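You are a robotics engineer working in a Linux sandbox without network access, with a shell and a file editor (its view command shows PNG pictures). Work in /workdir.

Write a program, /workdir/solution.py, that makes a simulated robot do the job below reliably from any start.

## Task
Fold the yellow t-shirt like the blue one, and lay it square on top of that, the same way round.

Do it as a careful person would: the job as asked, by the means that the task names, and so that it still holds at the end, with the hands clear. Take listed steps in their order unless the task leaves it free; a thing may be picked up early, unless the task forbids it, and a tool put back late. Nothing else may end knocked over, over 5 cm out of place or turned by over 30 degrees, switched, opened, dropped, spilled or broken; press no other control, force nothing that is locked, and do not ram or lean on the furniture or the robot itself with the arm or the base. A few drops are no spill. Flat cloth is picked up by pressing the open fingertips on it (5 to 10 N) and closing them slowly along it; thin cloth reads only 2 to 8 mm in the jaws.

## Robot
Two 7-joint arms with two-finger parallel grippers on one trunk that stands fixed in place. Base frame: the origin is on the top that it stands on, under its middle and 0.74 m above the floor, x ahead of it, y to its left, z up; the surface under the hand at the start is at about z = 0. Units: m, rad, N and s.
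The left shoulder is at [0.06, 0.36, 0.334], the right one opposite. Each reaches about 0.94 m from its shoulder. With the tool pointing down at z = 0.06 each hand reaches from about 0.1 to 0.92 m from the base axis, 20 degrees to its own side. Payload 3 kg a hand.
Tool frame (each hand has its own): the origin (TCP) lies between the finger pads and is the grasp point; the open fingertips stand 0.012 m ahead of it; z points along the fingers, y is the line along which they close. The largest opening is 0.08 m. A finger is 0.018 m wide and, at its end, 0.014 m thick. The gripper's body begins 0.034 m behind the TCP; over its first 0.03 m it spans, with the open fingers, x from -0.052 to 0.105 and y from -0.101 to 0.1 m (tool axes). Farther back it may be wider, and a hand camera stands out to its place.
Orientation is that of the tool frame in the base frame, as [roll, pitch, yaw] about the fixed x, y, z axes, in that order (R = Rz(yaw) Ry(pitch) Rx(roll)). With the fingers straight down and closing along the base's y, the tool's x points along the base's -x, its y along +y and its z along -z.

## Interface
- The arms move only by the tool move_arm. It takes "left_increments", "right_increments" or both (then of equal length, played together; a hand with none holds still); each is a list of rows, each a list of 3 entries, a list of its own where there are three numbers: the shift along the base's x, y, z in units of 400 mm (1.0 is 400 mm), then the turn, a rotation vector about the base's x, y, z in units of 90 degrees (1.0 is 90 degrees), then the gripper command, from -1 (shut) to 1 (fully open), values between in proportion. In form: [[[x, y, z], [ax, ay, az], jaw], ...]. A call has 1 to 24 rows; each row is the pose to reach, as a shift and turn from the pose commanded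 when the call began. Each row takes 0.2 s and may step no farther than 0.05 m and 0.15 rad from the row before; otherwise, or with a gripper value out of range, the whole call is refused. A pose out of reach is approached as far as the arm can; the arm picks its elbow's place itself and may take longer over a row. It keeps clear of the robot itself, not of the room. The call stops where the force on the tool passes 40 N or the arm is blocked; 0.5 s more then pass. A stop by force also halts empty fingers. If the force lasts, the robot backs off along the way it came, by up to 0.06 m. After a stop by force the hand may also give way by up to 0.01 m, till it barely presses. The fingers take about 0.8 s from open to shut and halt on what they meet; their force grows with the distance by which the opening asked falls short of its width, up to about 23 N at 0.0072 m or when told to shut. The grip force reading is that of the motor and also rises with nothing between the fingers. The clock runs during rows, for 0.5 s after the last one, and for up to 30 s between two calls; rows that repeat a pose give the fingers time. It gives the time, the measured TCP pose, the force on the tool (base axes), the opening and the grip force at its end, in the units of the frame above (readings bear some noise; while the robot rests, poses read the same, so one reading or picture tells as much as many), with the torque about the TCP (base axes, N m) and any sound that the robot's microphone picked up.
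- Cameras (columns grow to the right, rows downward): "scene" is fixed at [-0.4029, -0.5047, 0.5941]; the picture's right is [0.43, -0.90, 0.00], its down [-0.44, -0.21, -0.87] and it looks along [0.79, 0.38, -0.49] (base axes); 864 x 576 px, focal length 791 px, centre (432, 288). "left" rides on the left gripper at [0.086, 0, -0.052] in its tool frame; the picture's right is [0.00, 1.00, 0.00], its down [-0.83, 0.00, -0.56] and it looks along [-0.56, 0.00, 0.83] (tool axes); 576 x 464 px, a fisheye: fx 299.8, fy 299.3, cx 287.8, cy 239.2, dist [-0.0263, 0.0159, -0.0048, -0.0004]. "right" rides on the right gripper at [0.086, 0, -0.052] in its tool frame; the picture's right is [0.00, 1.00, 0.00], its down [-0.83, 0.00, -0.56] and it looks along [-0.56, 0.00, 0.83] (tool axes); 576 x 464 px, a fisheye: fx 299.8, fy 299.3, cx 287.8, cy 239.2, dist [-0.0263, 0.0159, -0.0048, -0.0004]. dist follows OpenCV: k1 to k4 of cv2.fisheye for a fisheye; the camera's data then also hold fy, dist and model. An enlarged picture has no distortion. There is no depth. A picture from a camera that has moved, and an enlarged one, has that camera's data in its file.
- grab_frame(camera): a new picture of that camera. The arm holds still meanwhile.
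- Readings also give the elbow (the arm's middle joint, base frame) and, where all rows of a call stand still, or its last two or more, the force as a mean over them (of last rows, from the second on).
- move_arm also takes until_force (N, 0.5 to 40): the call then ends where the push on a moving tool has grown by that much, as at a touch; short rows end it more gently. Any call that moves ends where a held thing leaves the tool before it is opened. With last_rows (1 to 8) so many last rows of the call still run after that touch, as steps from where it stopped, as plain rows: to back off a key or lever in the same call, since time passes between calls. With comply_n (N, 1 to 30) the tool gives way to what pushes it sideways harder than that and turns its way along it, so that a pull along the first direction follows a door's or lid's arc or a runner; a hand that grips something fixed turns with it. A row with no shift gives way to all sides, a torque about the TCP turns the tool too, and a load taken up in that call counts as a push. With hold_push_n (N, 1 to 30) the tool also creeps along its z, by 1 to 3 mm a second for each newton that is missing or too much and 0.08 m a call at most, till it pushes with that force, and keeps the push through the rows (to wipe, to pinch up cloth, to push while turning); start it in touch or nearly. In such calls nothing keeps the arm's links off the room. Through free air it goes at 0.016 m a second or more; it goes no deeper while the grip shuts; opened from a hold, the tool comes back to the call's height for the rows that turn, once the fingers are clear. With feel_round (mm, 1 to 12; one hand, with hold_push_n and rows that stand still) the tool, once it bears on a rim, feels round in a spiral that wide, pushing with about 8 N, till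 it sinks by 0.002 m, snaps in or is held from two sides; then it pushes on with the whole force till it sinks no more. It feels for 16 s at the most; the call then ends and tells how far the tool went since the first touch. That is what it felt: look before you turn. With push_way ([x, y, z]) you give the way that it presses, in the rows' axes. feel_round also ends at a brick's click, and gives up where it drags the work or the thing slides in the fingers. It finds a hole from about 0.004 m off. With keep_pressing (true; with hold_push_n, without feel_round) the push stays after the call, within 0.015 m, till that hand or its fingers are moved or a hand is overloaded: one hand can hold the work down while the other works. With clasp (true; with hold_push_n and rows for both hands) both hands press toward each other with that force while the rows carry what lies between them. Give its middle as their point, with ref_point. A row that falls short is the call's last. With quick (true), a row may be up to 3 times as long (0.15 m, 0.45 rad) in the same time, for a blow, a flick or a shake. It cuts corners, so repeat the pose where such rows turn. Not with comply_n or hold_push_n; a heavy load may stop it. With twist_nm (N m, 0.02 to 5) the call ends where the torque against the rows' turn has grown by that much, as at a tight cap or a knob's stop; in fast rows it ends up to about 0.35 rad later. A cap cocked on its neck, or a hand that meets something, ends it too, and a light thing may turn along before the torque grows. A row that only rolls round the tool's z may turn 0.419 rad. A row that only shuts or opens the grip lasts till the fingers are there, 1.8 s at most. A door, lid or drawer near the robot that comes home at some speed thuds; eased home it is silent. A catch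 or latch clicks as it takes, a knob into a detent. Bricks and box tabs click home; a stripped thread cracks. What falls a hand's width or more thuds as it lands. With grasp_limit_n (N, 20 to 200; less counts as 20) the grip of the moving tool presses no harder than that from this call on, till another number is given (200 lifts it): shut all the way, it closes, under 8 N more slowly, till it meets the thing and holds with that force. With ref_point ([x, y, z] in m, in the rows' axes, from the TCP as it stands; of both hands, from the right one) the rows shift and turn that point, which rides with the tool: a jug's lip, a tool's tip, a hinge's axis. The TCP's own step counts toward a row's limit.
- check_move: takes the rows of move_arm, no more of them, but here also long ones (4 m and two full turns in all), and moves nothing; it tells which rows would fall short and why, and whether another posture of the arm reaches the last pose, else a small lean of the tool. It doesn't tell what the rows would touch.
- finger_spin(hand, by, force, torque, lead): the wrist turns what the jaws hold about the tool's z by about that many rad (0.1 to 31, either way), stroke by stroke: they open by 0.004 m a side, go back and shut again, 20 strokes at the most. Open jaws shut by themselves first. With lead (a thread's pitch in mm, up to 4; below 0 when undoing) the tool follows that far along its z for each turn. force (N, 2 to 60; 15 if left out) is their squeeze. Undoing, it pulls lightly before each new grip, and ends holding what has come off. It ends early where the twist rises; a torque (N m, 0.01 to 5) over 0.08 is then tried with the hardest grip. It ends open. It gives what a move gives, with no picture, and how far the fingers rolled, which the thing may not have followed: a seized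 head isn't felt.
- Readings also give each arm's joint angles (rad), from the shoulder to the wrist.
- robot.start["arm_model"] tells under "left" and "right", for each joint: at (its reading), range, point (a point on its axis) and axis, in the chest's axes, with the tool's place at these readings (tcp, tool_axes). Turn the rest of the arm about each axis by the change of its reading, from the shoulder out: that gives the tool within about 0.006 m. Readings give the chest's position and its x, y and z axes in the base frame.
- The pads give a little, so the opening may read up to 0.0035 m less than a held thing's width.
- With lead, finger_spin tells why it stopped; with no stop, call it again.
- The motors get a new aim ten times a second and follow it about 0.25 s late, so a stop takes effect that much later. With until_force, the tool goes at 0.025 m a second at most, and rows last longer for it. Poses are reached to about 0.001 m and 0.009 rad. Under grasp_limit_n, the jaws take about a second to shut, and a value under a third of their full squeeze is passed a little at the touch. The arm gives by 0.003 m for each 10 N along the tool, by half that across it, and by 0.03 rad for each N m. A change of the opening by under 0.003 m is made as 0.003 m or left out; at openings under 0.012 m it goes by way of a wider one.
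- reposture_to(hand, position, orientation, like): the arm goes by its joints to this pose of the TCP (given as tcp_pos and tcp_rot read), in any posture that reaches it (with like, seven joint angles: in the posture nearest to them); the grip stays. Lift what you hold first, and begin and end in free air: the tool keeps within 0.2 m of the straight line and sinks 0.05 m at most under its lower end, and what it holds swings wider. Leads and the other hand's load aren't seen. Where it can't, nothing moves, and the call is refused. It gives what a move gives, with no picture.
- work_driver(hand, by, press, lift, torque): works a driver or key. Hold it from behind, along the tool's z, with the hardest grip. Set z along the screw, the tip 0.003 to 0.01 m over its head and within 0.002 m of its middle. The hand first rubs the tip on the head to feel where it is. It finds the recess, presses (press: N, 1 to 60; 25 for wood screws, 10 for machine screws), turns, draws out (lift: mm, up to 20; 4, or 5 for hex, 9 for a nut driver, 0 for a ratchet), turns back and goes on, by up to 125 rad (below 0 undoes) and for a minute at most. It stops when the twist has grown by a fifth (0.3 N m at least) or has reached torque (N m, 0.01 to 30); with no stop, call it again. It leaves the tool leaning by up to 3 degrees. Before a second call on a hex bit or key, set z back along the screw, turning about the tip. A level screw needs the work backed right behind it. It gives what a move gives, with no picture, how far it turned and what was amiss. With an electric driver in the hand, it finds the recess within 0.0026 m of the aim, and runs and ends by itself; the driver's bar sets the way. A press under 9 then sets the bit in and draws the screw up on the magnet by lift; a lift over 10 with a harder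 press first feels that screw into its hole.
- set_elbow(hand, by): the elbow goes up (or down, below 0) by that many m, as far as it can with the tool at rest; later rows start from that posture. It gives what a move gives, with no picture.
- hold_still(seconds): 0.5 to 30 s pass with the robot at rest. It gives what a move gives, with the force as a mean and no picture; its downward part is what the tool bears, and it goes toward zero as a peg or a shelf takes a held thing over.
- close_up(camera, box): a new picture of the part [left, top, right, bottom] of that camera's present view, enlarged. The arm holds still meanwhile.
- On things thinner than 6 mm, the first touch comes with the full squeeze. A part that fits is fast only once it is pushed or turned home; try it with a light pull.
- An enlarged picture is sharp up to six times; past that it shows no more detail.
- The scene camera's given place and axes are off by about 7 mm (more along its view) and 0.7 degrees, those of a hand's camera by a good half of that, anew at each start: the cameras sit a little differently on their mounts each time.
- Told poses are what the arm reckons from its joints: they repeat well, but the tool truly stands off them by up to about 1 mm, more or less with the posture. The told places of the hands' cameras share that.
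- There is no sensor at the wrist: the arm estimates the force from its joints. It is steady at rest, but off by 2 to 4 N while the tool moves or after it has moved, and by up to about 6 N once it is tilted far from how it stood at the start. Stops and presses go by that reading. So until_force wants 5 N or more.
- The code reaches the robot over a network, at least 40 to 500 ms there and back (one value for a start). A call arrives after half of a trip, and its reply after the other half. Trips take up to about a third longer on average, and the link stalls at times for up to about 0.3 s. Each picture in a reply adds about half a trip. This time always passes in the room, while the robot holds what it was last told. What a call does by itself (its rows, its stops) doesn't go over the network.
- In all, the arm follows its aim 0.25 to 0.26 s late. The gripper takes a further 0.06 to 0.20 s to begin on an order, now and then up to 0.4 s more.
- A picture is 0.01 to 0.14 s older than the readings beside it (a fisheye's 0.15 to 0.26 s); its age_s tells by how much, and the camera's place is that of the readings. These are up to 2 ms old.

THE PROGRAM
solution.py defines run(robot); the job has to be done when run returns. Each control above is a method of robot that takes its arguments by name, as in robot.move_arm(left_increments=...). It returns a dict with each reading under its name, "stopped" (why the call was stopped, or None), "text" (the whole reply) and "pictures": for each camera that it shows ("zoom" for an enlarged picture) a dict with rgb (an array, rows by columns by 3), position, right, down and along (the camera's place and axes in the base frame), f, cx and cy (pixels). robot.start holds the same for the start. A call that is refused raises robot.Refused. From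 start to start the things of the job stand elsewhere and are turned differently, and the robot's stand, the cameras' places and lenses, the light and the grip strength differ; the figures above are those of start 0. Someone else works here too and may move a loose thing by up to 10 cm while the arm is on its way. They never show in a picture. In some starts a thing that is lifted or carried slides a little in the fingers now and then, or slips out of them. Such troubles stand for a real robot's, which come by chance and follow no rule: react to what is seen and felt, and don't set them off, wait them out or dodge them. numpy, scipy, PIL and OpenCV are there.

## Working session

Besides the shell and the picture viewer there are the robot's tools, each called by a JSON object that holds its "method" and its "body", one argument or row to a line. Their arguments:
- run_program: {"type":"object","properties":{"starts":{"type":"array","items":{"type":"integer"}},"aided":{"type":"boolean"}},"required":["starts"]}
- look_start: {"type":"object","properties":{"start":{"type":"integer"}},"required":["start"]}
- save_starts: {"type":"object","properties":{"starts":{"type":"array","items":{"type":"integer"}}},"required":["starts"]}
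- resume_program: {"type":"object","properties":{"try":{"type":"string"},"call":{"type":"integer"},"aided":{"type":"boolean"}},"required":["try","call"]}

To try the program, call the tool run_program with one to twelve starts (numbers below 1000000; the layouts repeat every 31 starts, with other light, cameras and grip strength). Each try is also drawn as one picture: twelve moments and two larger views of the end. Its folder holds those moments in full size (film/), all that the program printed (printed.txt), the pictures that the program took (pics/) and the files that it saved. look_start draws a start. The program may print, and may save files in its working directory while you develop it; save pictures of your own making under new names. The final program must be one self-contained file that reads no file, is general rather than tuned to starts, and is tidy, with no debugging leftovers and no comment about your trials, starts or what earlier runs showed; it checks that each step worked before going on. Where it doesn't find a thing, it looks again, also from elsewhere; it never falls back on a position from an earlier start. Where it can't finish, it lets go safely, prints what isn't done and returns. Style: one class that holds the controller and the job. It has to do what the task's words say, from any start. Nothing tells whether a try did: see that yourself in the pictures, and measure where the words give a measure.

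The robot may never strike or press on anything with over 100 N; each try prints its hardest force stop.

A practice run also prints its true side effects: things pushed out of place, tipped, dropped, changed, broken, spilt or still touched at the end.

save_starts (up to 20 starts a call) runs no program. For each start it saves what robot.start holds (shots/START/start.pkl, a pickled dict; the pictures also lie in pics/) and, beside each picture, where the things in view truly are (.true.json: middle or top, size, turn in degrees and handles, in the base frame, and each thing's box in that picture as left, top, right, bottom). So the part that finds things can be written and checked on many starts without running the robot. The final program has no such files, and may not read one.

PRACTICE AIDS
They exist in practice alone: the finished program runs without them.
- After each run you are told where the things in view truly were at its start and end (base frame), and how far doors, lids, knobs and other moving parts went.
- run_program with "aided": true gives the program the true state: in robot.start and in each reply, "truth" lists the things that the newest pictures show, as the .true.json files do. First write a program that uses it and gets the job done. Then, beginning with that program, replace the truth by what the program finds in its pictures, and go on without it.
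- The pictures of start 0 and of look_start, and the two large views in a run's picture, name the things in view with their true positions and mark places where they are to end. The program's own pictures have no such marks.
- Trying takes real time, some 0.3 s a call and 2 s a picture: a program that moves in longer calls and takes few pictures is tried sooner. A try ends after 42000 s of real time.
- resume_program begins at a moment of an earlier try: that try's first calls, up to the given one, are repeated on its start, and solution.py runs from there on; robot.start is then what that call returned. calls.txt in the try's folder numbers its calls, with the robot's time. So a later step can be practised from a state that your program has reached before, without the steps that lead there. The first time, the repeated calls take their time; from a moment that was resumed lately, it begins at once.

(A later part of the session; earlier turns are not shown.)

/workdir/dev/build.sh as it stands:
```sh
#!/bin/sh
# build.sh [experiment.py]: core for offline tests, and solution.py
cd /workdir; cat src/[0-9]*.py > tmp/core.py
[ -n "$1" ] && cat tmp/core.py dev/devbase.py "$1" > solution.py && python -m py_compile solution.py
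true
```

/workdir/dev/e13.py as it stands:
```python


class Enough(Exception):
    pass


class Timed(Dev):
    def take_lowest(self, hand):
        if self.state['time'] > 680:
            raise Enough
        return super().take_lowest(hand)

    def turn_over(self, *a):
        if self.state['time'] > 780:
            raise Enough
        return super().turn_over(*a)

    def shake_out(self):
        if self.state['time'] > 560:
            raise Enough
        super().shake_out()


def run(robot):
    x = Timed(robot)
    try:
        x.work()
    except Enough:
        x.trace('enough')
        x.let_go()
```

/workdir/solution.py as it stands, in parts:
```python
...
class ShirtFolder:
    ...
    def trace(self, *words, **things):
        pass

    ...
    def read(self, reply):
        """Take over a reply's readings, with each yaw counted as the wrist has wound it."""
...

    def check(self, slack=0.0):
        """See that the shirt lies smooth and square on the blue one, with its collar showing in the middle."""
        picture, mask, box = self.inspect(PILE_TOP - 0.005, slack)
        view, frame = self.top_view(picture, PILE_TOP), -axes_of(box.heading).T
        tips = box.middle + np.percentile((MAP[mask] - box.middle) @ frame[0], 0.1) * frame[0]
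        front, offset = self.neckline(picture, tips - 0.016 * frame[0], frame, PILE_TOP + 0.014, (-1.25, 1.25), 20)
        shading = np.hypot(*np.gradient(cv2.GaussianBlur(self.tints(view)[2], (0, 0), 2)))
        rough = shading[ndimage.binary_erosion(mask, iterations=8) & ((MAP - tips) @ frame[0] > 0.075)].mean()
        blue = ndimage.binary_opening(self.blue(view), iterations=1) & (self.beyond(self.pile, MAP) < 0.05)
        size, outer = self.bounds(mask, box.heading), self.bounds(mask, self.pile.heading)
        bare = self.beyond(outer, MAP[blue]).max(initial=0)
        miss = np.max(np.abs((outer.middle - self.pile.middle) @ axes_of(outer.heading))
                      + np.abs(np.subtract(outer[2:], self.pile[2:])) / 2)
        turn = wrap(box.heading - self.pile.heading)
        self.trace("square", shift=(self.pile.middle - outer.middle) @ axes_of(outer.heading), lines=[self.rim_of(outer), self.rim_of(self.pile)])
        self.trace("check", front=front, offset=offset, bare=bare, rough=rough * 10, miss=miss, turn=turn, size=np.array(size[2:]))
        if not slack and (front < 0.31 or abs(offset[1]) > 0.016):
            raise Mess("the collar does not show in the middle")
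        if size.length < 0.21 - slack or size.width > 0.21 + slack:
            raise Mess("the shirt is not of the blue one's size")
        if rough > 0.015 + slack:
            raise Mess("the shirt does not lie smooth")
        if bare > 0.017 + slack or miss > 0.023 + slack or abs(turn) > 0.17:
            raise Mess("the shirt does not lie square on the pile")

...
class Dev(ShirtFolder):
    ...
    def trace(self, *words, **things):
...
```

```bash
cd /workdir && for n in 0 20; do echo == $n; sed -n '/half/,$p' tmp/dry_start$n/log.txt | cut -c1-330 | head -42; done; grep -A3 carry tmp/dry_start6/log.txt | cut -c1-400
```

```text
== 0
  30.8     3 half landing=[0.34  0.216] radius=0.179
  30.8     5   faults [(0, 'l.lag', 0.011), (1, 'r.joint', 0.021), (1, 'arms', 0.019), (2, 'l.table', 0.02), (2, 'r.joint', 0.016), (2, 'arms', 0.163), (3, 'l.table', 0.017), (3, 'arms', 0.148), (4, 'arms', 0.062), (5, 'arms', 0.072), (6, 'arms', 0.068), (7, 'arms', 0.069), (8, 'l.table', 0.006), (8, 'arms', 0.069), (9, 'arms', 
  30.8     7   faults [(1, 'r.joint', 0.007), (1, 'arms', 0.009), (2, 'r.joint', 0.006), (2, 'arms', 0.016), (3, 'arms', 0.014), (4, 'arms', 0.027)] {'left': [[0.39, -0.06, 0.31, -0.52, 1.36, -0.96], [0.41, 0.22, 0.06, -0.04, 1.0, -0.06]], 'right': [[0.44, -0.23, 0.3, 3.25, -0.11, -0.32], [0.27, 0.21, 0.06, 3.19, 0.56, -0.13]]}
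  30.8     7 plan cost=28.286 worst=0.009
  30.8     9   faults [(1, 'r.joint', 0.011), (2, 'r.joint', 0.015), (2, 'arms', 0.022), (3, 'r.joint', 0.008), (3, 'arms', 0.019), (4, 'r.joint', 0.034), (4, 'r.wall', 0.138), (4, 'r.self', 0.031), (4, 'arms', 0.02), (5, 'r.joint', 0.032), (5, 'r.wall', 0.119), (5, 'r.self', 0.024), (5, 'arms', 0.015)] {'left': [[0.39, -0.06, 0
  30.8    11   faults [(1, 'r.joint', 0.009), (1, 'arms', 0.014), (2, 'l.table', 0.007), (2, 'r.joint', 0.015), (2, 'arms', 0.016), (3, 'r.joint', 0.008), (3, 'arms', 0.009), (4, 'r.joint', 0.032), (4, 'r.self', 0.037), (5, 'r.joint', 0.027), (5, 'r.self', 0.03), (6, 'r.mast', 0.033), (7, 'r.mast', 0.03), (8, 'r.mast', 0.008), (
  30.8    12   faults [(0, 'r.wall', 0.012), (1, 'r.joint', 0.022), (1, 'arms', 0.026), (2, 'l.table', 0.022), (2, 'r.joint', 0.076), (2, 'r.self', 0.021), (2, 'arms', 0.046), (3, 'l.table', 0.017), (3, 'r.joint', 0.057), (3, 'arms', 0.038), (4, 'arms', 0.013), (5, 'arms', 0.011)] {'left': [[0.39, -0.06, 0.31, -1.79, 0.05, 0.02]
  30.8    14   faults [(0, 'r.wall', 0.007), (1, 'r.joint', 0.011), (1, 'arms', 0.028), (2, 'r.joint', 0.014), (3, 'r.joint', 0.01), (3, 'arms', 0.01), (7, 'arms', 0.008), (9, 'arms', 0.006)] {'left': [[0.39, -0.06, 0.31, 0.0, 0.42, -0.67], [0.41, 0.25, 0.06, -0.41, 0.61, -0.14]], 'right': [[0.44, -0.23, 0.3, 2.41, -0.47, -0.55]
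  30.8    14 plan cost=38.369 worst=0.022
  30.8    17   faults [(1, 'l.wall', 0.008), (1, 'arms', 0.012), (2, 'arms', 0.018), (3, 'arms', 0.013), (8, 'r.joint', 0.006)] {'left': [[0.39, -0.06, 0.31, -0.11, 0.58, -0.7], [0.41, 0.26, 0.06, -0.04, 0.52, 0.08]], 'right': [[0.44, -0.23, 0.3, 0.43, -0.11, 0.76], [0.27, 0.26, 0.06, 0.07, -0.34, 0.45]]}
  30.8    17 plan cost=8.761 worst=0.007
  41.8    17 press z=[18.755 17.3  ] push=[0.  2.1] gave=[0. 0.]
  42.9    17 press z=[18.755 16.444] push=[0.    4.668] gave=[0. 0.]
  44.6    17 pinched l:[ 0.413 -0.143  0.019 -3.059 -0.431 -0.11 ] F[0, 0, 0] w=0.006 q=[1.2, 0.9, -0.4, 1.6, 0.6, 1.2, -2.6] r:[ 0.281 -0.143  0.016 -0.014 -0.026  0.105] F[0, 0, np.float64(4.6684578151853815)] w=0.006 q=[0.2, 0.4, 0.7, 2.9, 0.8, -0.3, 0.0]
  48.1    17 plan cost=0.031 worst=0.0
  52.7    18   faults [(0, 'l.joint', 0.015), (1, 'l.lag', 0.017), (1, 'l.wall', 0.03), (2, 'l.lag', 0.023), (2, 'l.wall', 0.012)] {'left': [[0.41, 0.26, 0.11, -2.53, -0.44, 0.68], [0.38, 0.31, 0.52, -0.07, 0.47, 0.01]], 'right': [[0.27, 0.26, 0.11, 0.3, -0.23, 0.64], [0.38, -0.34, 0.52, -0.21, 0.35, 0.0]]}
  52.7    18 plan cost=33.699 worst=0.025
  52.7    19   faults [(0, 'r.lag', 0.007), (1, 'r.joint', 0.03), (2, 'l.lag', 0.01), (2, 'l.wall', 0.013), (2, 'r.joint', 0.024), (2, 'r.wall', 0.019), (3, 'r.joint', 0.045), (3, 'r.wall', 0.021)] {'left': [[0.41, 0.26, 0.11, -2.93, -0.41, 0.53], [0.38, 0.31, 0.52, 0.19, 0.34, 0.01]], 'right': [[0.27, 0.26, 0.11, 0.65, -0.3, 0.
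  52.7    19 plan cost=324.567 worst=0.041
  52.7    20   faults [(0, 'l.joint', 0.011), (1, 'l.lag', 0.01), (1, 'l.wall', 0.046), (2, 'r.lag', 0.013)] {'left': [[0.41, 0.26, 0.11, -2.98, -0.3, 0.49], [0.38, 0.31, 0.52, 0.05, 0.36, -0.0]], 'right': [[0.27, 0.26, 0.11, 0.13, -0.3, 0.56], [0.38, -0.34, 0.52, -0.4, 0.34, 0.0]]}
  52.7    20 plan cost=78.238 worst=0.044
  52.7    20   faults [(0, 'r.joint', 0.008), (0, 'r.lag', 0.006), (1, 'r.joint', 0.01), (1, 'r.lag', 0.012), (1, 'r.wall', 0.012)] {'right': [[0.27, 0.26, 0.12, 0.92, -0.65, 0.15], [0.38, -0.22, 0.4, -1.54, -0.01, 0.94]]}
  52.7    20 plan cost=4.336 worst=0.009
  52.7    21 plan cost=0.427 worst=0.003
  59.2    21   faults [(0, 'l.joint', 0.064), (1, 'l.joint', 0.015), (1, 'l.lag', 0.032), (1, 'l.wall', 0.026)] {'left': [[0.41, 0.26, 0.12, -3.35, 0.25, 0.21], [0.38, 0.22, 0.4, -2.75, 0.17, -0.04]]}
  59.2    21 plan cost=23.3 worst=0.022
  59.2    21   faults [] {'left': [[0.41, 0.26, 0.12, -2.83, -0.37, 0.07], [0.38, 0.22, 0.25, -3.5, -0.28, -0.74]]}
  59.2    21 plan cost=13.326 worst=0.018
  59.2    21   faults [(0, 'l.joint', 0.046), (1, 'l.joint', 0.016), (1, 'l.lag', 0.042), (1, 'l.wall', 0.055)] {'left': [[0.41, 0.26, 0.12, -3.28, 0.17, 0.27], [0.38, 0.32, 0.4, -2.9, 0.32, -0.61]]}
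  59.2    21 plan cost=18.3 worst=0.018
  59.2    21   faults [(0, 'l.joint', 0.046), (1, 'l.joint', 0.013), (1, 'l.lag', 0.007), (1, 'l.wall', 0.029)] {'left': [[0.41, 0.26, 0.12, -3.16, 0.15, 0.3], [0.38, 0.32, 0.25, -3.06, 0.19, -0.17]]}
  59.2    21 plan cost=22.598 worst=0.02
  59.2    22   faults [(0, 'l.joint', 0.058), (1, 'l.joint', 0.02), (1, 'l.lag', 0.061), (1, 'l.wall', 0.044)] {'left': [[0.41, 0.26, 0.12, -3.32, 0.19, 0.26], [0.3, 0.22, 0.4, -2.98, 0.03, -0.78]]}
  59.2    22 plan cost=29.362 worst=0.025
  59.2    22 plan cost=0.22 worst=0.0
  64.1    22   faults [(2, 'l.wall', 0.017)] {'left': [[0.3, 0.22, 0.25, -2.53, -0.18, -0.82], [0.38, 0.31, 0.52, -0.35, 0.77, 0.05]], 'right': [[0.38, -0.22, 0.25, 0.04, -0.13, 0.42], [0.38, -0.34, 0.52, 0.0, 0.35, 0.0]]}
  64.1    24 plan cost=30.078 worst=0.017
  64.1    25   faults [(3, 'l.wall', 0.017)] {'left': [[0.3, 0.22, 0.25, -2.57, -0.26, -0.82], [0.38, 0.31, 0.52, -0.35, 0.77, 0.05]], 'right': [[0.38, -0.22, 0.25, 0.04, -0.13, 0.42], [0.38, -0.34, 0.52, 0.0, 0.35, 0.0]]}
  64.1    26 plan cost=30.926 worst=0.018
  64.1    27   faults [(3, 'l.wall', 0.015)] {'left': [[0.3, 0.22, 0.25, -2.67, -0.43, -0.8], [0.38, 0.31, 0.52, -0.24, 0.78, 0.16]], 'right': [[0.38, -0.22, 0.25, 0.05, -0.11, 0.42], [0.38, -0.34, 0.52, -0.0, 0.35, -0.0]]}
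  64.1    30 plan cost=30.282 worst=0.015
  72.9    30 survey table=[ 0.654 -0.926  0.476] walls=[-0.2    0.654 -0.946  0.496] pile=[ 0.224 -0.601  0.077  0.217  0.178] shirt=[ 0.245 -0.143]
== 20
  26.6     2 half landing=[0.35  0.256] radius=0.179
  26.6     6   faults [(1, 'r.joint', 0.01), (1, 'arms', 0.006), (2, 'l.table', 0.011), (2, 'arms', 0.014), (3, 'arms', 0.01)] {'left': [[0.4, -0.02, 0.31, -2.36, -0.31, -0.22], [0.42, 0.22, 0.06, -3.13, -0.43, 0.01]], 'right': [[0.42, -0.19, 0.31, 2.79, 0.14, -0.58], [0.28, 0.21, 0.06, 3.15, 0.47, 0.01]]}
  26.6     6 plan cost=5.423 worst=0.007
  38.0     6 press z=[17.3 17.3] push=[2.1 2.1] gave=[-0. -0.]
  39.7     6 pinched l:[ 0.423 -0.103  0.017 -3.129 -0.104 -0.109] F[0, 0, np.float64(2.10000015058805)] w=0.006 q=[0.1, 1.0, 0.8, 1.9, -0.9, 0.9, -1.7] r:[ 0.291 -0.103  0.017 -0.    -0.103  0.11 ] F[0, 0, np.float64(2.1000000552012685)] w=0.006 q=[0.7, 0.4, 0.2, 2.9, 0.3, -0.3, 0.6]
  43.0     6 plan cost=0.028 worst=0.0
  47.6     6 plan cost=1.777 worst=0.004
  61.4     7 survey table=[ 0.658 -0.82   0.576] walls=[-0.2    0.658 -0.84   0.596] pile=[ 0.255 -0.5    0.311  0.217  0.178] shirt=[ 0.169 -0.057]
  61.4     7 plan cost=0.028 worst=0.0
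  63.5     8   faults [(1, 'l.lag', 0.012), (1, 'l.table', 0.012), (1, 'arms', 0.013), (2, 'l.joint', 0.058), (2, 'l.lag', 0.016), (2, 'l.table', 0.022), (2, 'arms', 0.083), (3, 'l.joint', 0.044), (3, 'l.table', 0.022), (3, 'arms', 0.059)] {'left': [[0.32, -0.08, 0.3, -0.72, 0.13, 0.23], [0.38, -0.43, 0.1, -1.04, -0.47, -0.02]]}
  63.5     9   faults [(1, 'l.lag', 0.02), (1, 'arms', 0.01), (2, 'l.table', 0.013), (2, 'arms', 0.05), (3, 'l.joint', 0.011), (3, 'l.table', 0.011), (3, 'arms', 0.033), (4, 'l.joint', 0.008)] {'left': [[0.32, -0.08, 0.3, -3.56, 0.3, -0.07], [0.38, -0.43, 0.1, -4.19, 0.39, 0.07]]}
  63.5     9 plan cost=19.192 worst=0.018
  63.5     9   faults [(1, 'l.lag', 0.016), (1, 'l.table', 0.014), (1, 'arms', 0.015), (2, 'l.joint', 0.066), (2, 'l.lag', 0.02), (2, 'l.table', 0.042), (2, 'arms', 0.053), (3, 'l.joint', 0.035), (3, 'l.lag', 0.01), (3, 'l.table', 0.04), (3, 'arms', 0.007)] {'left': [[0.32, -0.08, 0.3, -2.02, 0.25, 0.14], [0.38, -0.43, 0.1, -2.6
  63.5    10   faults [(1, 'l.lag', 0.014), (2, 'l.joint', 0.052), (2, 'l.table', 0.019), (2, 'arms', 0.011), (3, 'l.joint', 0.138), (3, 'l.table', 0.016), (4, 'l.joint', 0.148)] {'left': [[0.32, -0.08, 0.3, 0.19, -0.05, 0.2], [0.38, -0.43, 0.1, 0.33, 0.2, -0.57]]}
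  63.5    10 plan cost=16.898 worst=0.012
  63.5    10   faults [(2, 'r.table', 0.018), (2, 'r.self', 0.007), (3, 'r.joint', 0.007), (3, 'r.table', 0.017)] {'right': [[0.41, -0.56, 0.3, 1.88, 0.19, -0.05], [0.38, -0.43, 0.1, 2.01, 0.18, 0.34]]}
  63.5    10 plan cost=2.015 worst=0.004
  63.5    11   faults [(1, 'r.joint', 0.007), (2, 'r.joint', 0.084), (2, 'r.self', 0.014), (3, 'r.joint', 0.059), (3, 'r.table', 0.008)] {'right': [[0.41, -0.56, 0.3, -2.47, 0.73, -0.02], [0.38, -0.43, 0.1, -2.43, -0.02, -0.32]]}
  63.5    11 plan cost=3.542 worst=0.007
  70.2    11 press z=[50.8] push=[0] gave=[0.]
  71.3    11 press z=[48.496] push=[0] gave=[0.]
  72.4    11 press z=[46.191] push=[0] gave=[0.]
  73.5    11 press z=[43.887] push=[0] gave=[0.]
  74.6    11 press z=[41.582] push=[0] gave=[0.]
  75.7    11 press z=[39.278] push=[0] gave=[0.]
  76.8    11 press z=[36.973] push=[0] gave=[0.]
  77.9    11 press z=[34.669] push=[0] gave=[0.]
  81.6    11 state drawn l:[ 0.38  0.34  0.52  0.    0.35 -0.  ] F[0, 0, 0] w=0.006 q=[0.1, -0.5, -0.0, 2.0, 0.0, 1.9, 0.1] r:[ 0.385 -0.43   0.035 -1.008  0.395 -0.   ] F[0, 0, 0] w=0.006 q=[-0.1, 0.3, -0.2, 2.7, 0.6, 0.6, 0.2] shift=[0.13 0.07]
  82.9    11 plan cost=0.047 worst=0.0
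  86.4    11 survey table=[ 0.658 -0.82   0.576] walls=[-0.2    0.658 -0.84   0.596] pile=[ 0.385 -0.43   0.311  0.217  0.178] shirt=[ 0.169 -0.057]
  86.4    11 plan cost=0.02 worst=0.0
  88.3    12 plan cost=0.028 worst=0.0
  90.6    12 packet box=[0.356 0.096 1.573 0.208 0.172] over=0.001 fill=1.021
  90.6    12 carry hang=0.178 gaps=[0.038 0.038]
  90.6    15   faults [(1, 'arms', 0.015), (2, 'arms', 0.023), (3, 'arms', 0.012)] {'left': [[0.41, 0.05, 0.3, -2.39, 0.06, -0.44], [0.24, -0.41, 0.1, -1.09, -0.37, -0.03]], 'right': [[0.39, -0.13, 0.3, 0.64, -0.31, 0.29], [0.28, -0.54, 0.1, 1.99, -0.33, -0.34]]}
  90.6    17 plan cost=8.771 worst=0.009
 101.6    17 press z=[18.    18.599] push=[0 0] gave=[0.    0.019]
 102.7    17 press z=[17.044 18.599] push=[2.869 0.   ] gave=[0.    0.019]
 104.6    17 pinched l:[ 0.427  0.019  0.017 -3.198 -0.052 -0.109] F[0, 0, np.float64(2.868529178071264)] w=0.006 q=[0.4, 0.6, 0.3, 2.3, -0.5, 0.5, -2.1] r:[ 0.285  0.019  0.019 -0.12  -0.309  0.109] F[0, 0, 0] w=0.006 q=[1.3, 0.6, 0.1, 2.3, 1.8, -0.3, -0.4]
 104.6    17 folding pile=[ 0.385 -0.43   0.311  0.217  0.178] end=[-1.292 -0.313  0.199  1.887 -0.299 -0.418]
 108.5    17 short []
 108.5    18   faults [(0, 'r.joint', 0.026), (0, 'arms', 0.097), (1, 'r.joint', 0.007), (2, 'r.joint', 0.049)] {'left': [[0.44, -0.04, 0.28, -2.48, -0.33, -0.23], [0.38, 0.34, 0.52, 0.02, 0.34, -0.14]], 'right': [[0.34, -0.07, 0.29, 1.13, -0.64, 0.1], [0.42, -0.43, 0.52, -0.53, -0.87, 0.22]]}
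  92.0     7 carry hang=0.179 gaps=[0.039 0.038]
  92.0    11   faults [(1, 'r.joint', 0.007), (1, 'r.lag', 0.008), (1, 'r.mast', 0.018), (1, 'arms', 0.01), (2, 'r.joint', 0.053), (2, 'r.mast', 0.024), (2, 'r.table', 0.009), (3, 'r.joint', 0.049), (3, 'r.mast', 0.02), (11, 'l.mast', 0.006)] {'left': [[0.38, 0.08, 0.3, -2.73, -0.11, 0.25], [0.24, -0.21, 0.1, -0.99, -0.37, 0.3]], 'right': [[0.37, -0.11, 0.3, 0.09, -0.26, -0.09], [0.32, -0.33, 0.1,
  92.0    14   faults [(0, 'l.lag', 0.041), (0, 'r.joint', 0.006), (0, 'r.wall', 0.021), (1, 'r.joint', 0.021), (1, 'r.wall', 0.01), (1, 'r.mast', 0.024), (2, 'l.joint', 0.018), (2, 'l.table', 0.009), (2, 'r.joint', 0.047), (2, 'r.mast', 0.033), (2, 'arms', 0.011), (3, 'l.joint', 0.012), (3, 'r.joint', 0.044), (3, 'r.mast', 0.031), (3, 'arms', 0.008), (4, 'r.joint', 0.019), (6, 'arms', 0.009)] {'l
  92.0    16   faults [(0, 'r.lag', 0.006), (1, 'r.lag', 0.065), (1, 'arms', 0.023), (2, 'r.joint', 0.018), (2, 'r.lag', 0.013), (2, 'arms', 0.007), (3, 'r.joint', 0.012)] {'left': [[0.38, 0.08, 0.3, -0.11, 0.09, -0.81], [0.24, -0.21, 0.1, 1.31, 0.29, 0.32]], 'right': [[0.37, -0.11, 0.3, -2.17, 0.58, -0.29], [0.32, -0.33, 0.1, -1.16, 1.11, 0.17]]}
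```

```bash
cd /workdir && cp -r src tmp/src_057 && python - <<'EOF'
s=open('dev/e13.py').read()
s=s.replace('''

def run(robot):''','''
    def check(self, slack=0.0):
        self.late = True
        try:
            super().check(slack)
            self.trace('ACCEPT')
        except Mess as e:
            self.trace('REJECT', e)


def run(robot):''')
open('dev/e19.py','w').write(s)
EOF
dev/build.sh dev/e19.py && tail -22 solution.py
```

```text
    def shake_out(self):
        if self.state['time'] > 560:
            raise Enough
        super().shake_out()

    def check(self, slack=0.0):
        self.late = True
        try:
            super().check(slack)
            self.trace('ACCEPT')
        except Mess as e:
            self.trace('REJECT', e)


def run(robot):
    x = Timed(robot)
    try:
        x.work()
    except Enough:
        x.trace('enough')
        x.let_go()
```

{"method": "run_program", "body": {
  "starts": [124,134,167,143,161,152],
  "aided": true
}}

```text
start 124: the program ran to its end; ended at 440 s after 163 calls; force stops 0; side effects: none; picture: runs/057_start124/film.png
truly, at the start (base frame, m): yellow t-shirt middle [0.261, -0.151, 0.022], its own corners (two of the hem, then the upper outer ends) [[0.22, -0.189, 0.003], [0.263, -0.144, 0.002], [0.311, -0.2, 0.001], [0.184, -0.055, 0.002]], the middle of its top edge [0.294, -0.104, 0.002], 22% lying open; folded blue t-shirt middle [0.232, -0.598, 0.031], turned -87.0 degrees; folded white t-shirt middle [0.244, -0.592, 0.01], turned -89.0 degrees
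truly, at the end (base frame, m): yellow t-shirt middle [0.195, -0.618, 0.06], its own corners (two of the hem, then the upper outer ends) [[0.284, -0.571, 0.047], [0.259, -0.661, 0.047], [0.267, -0.58, 0.067], [0.199, -0.659, 0.058]], the middle of its top edge [0.321, -0.607, 0.043], 25% lying open; folded blue t-shirt middle [0.22, -0.605, 0.031], turned -83.0 degrees; folded white t-shirt middle [0.232, -0.597, 0.01], turned -86.0 degrees
Done: the yellow shirt lies folded on the blue one.

start 134: the program ran to its end; ended at 476 s after 168 calls; force stops 0; side effects: none; picture: runs/057_start134/film.png
truly, at the start (base frame, m): yellow t-shirt middle [0.23, -0.141, 0.022], its own corners (two of the hem, then the upper outer ends) [[0.183, -0.17, 0.003], [0.233, -0.135, 0.002], [0.27, -0.198, 0.001], [0.172, -0.032, 0.002]], the middle of its top edge [0.271, -0.1, 0.002], 22% lying open; folded blue t-shirt middle [0.155, -0.588, 0.031], turned -90.0 degrees; folded white t-shirt middle [0.165, -0.585, 0.01], turned -92.0 degrees
truly, at the end (base frame, m): yellow t-shirt middle [0.148, -0.599, 0.057], its own corners (two of the hem, then the upper outer ends) [[0.243, -0.547, 0.05], [0.243, -0.649, 0.043], [0.187, -0.531, 0.064], [0.176, -0.651, 0.054]], the middle of its top edge [0.261, -0.574, 0.044], 25% lying open; folded blue t-shirt middle [0.152, -0.594, 0.031], turned -85.0 degrees; folded white t-shirt middle [0.165, -0.587, 0.01], turned -89.0 degrees
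Done: the yellow shirt lies folded on the blue one.

start 167: the program ran to its end; ended at 821 s after 296 calls; force stops 0; side effects: none; picture: runs/057_start167/film.png
truly, at the start (base frame, m): yellow t-shirt middle [0.18, -0.157, 0.022], its own corners (two of the hem, then the upper outer ends) [[0.124, -0.16, 0.003], [0.186, -0.153, 0.002], [0.187, -0.227, 0.001], [0.181, -0.034, 0.002]], the middle of its top edge [0.235, -0.141, 0.002], 22% lying open; folded blue t-shirt middle [0.317, -0.504, 0.031], turned -59.0 degrees; folded white t-shirt middle [0.323, -0.499, 0.01], turned -62.0 degrees
truly, at the end (base frame, m): yellow t-shirt middle [0.298, -0.514, 0.055], its own corners (two of the hem, then the upper outer ends) [[0.366, -0.445, 0.053], [0.399, -0.542, 0.05], [0.276, -0.471, 0.05], [0.383, -0.515, 0.066]], the middle of its top edge [0.396, -0.463, 0.044], 27% lying open; folded blue t-shirt middle [0.309, -0.512, 0.031], turned -57.0 degrees; folded white t-shirt middle [0.314, -0.506, 0.01], turned -60.0 degrees
Step stack has failed: the shirt is not folded neatly.
Done: the yellow shirt lies folded on the blue one.

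start 143: the program ran to its end; ended at 710 s after 267 calls; force stops 0; side effects: sh tee is still touched; picture: runs/057_start143/film.png
truly, at the start (base frame, m): yellow t-shirt middle [0.187, 0.121, 0.022], its own corners (two of the hem, then the upper outer ends) [[0.133, 0.111, 0.003], [0.193, 0.125, 0.002], [0.204, 0.053, 0.001], [0.173, 0.243, 0.002]], the middle of its top edge [0.24, 0.143, 0.002], 22% lying open; folded blue t-shirt middle [0.202, -0.152, 0.031], turned -64.0 degrees; folded white t-shirt middle [0.209, -0.146, 0.01], turned -67.0 degrees; wooden peg middle [0.466, 0.69, 0.012], turned -87.0 degrees; wooden peg middle [0.49, 0.69, 0.012], turned 88.0 degrees; peg tin middle [0.49, 0.69, 0.018], turned -90.0 degrees
truly, at the end (base frame, m): yellow t-shirt middle [0.31, 0.382, 0.007], its own corners (two of the hem, then the upper outer ends) [[0.291, 0.586, 0.002], [0.42, 0.375, 0.002], [0.176, 0.141, 0.01], [0.481, 0.495, 0.004]], the middle of its top edge [0.4, 0.267, 0.002], 56% lying open; wooden peg middle [0.466, 0.69, 0.012], turned -87.0 degrees; peg tin middle [0.49, 0.69, 0.018], turned -90.0 degrees; wooden peg middle [0.49, 0.69, 0.012], turned 88.0 degrees; wooden peg middle [0.513, 0.69, 0.012], turned -92.0 degrees
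Step fold_side has failed: a pinch caught too little.
Step fold_side has failed: the shirt does not come to lie flat.
Step open_out has failed: the shirt slipped from the fingers.

start 161: the program ran to its end; ended at 848 s after 301 calls; force stops 0; side effects: sh pile was pushed out of place; picture: runs/057_start161/film.png
truly, at the start (base frame, m): yellow t-shirt middle [0.17, 0.088, 0.022], its own corners (two of the hem, then the upper outer ends) [[0.12, 0.064, 0.003], [0.174, 0.094, 0.002], [0.203, 0.026, 0.001], [0.124, 0.202, 0.002]], the middle of its top edge [0.215, 0.124, 0.002], 22% lying open; wooden peg middle [0.516, 0.64, 0.012], turned -87.0 degrees; wooden peg middle [0.54, 0.64, 0.012], turned 88.0 degrees; peg tin middle [0.54, 0.64, 0.018], turned -90.0 degrees; wooden peg middle [0.563, 0.64, 0.012], turned -92.0 degrees
truly, at the end (base frame, m): yellow t-shirt middle [0.347, 0.128, 0.013], its own corners (two of the hem, then the upper outer ends) [[0.423, 0.211, 0.011], [0.328, 0.23, 0.025], [0.423, 0.163, 0.006], [0.289, 0.139, 0.013]], the middle of its top edge [0.376, 0.234, 0.002], 25% lying open; folded white t-shirt middle [0.385, -0.198, 0.01], turned -57.0 degrees; folded blue t-shirt middle [0.381, -0.203, 0.031], turned -55.0 degrees
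Step stack has failed: a pinch caught too little.
Step stack has failed: a pinch caught too little.
Step stack has failed: a pinch caught too little.
Step stack has failed: a pinch caught too little.

start 152: the program ran to its end; ended at 765 s after 287 calls; force stops 1, the hardest at 40 N; side effects: none; picture: runs/057_start152/film.png
truly, at the start (base frame, m): yellow t-shirt middle [0.198, -0.153, 0.022], its own corners (two of the hem, then the upper outer ends) [[0.143, -0.161, 0.003], [0.203, -0.149, 0.002], [0.212, -0.222, 0.001], [0.188, -0.031, 0.002]], the middle of its top edge [0.252, -0.133, 0.002], 22% lying open; folded blue t-shirt middle [0.287, -0.544, 0.031], turned -105.0 degrees; folded white t-shirt middle [0.296, -0.544, 0.01], turned -107.0 degrees
truly, at the end (base frame, m): yellow t-shirt middle [0.25, -0.547, 0.057], its own corners (two of the hem, then the upper outer ends) [[0.363, -0.5, 0.05], [0.324, -0.613, 0.043], [0.325, -0.518, 0.068], [0.257, -0.565, 0.048]], the middle of its top edge [0.366, -0.555, 0.044], 25% lying open; folded blue t-shirt middle [0.274, -0.544, 0.031], turned -102.0 degrees; folded white t-shirt middle [0.283, -0.546, 0.01], turned -105.0 degrees
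Step shake_out has failed: the shirt slipped from the fingers.
Step stack has failed: stopped in row 3 (right hand): the force on the tool passed its limit at 40 N (the readings are from after the stop); the commanded pose is now the measured one.
Done: the yellow shirt lies folded on the blue one.
```

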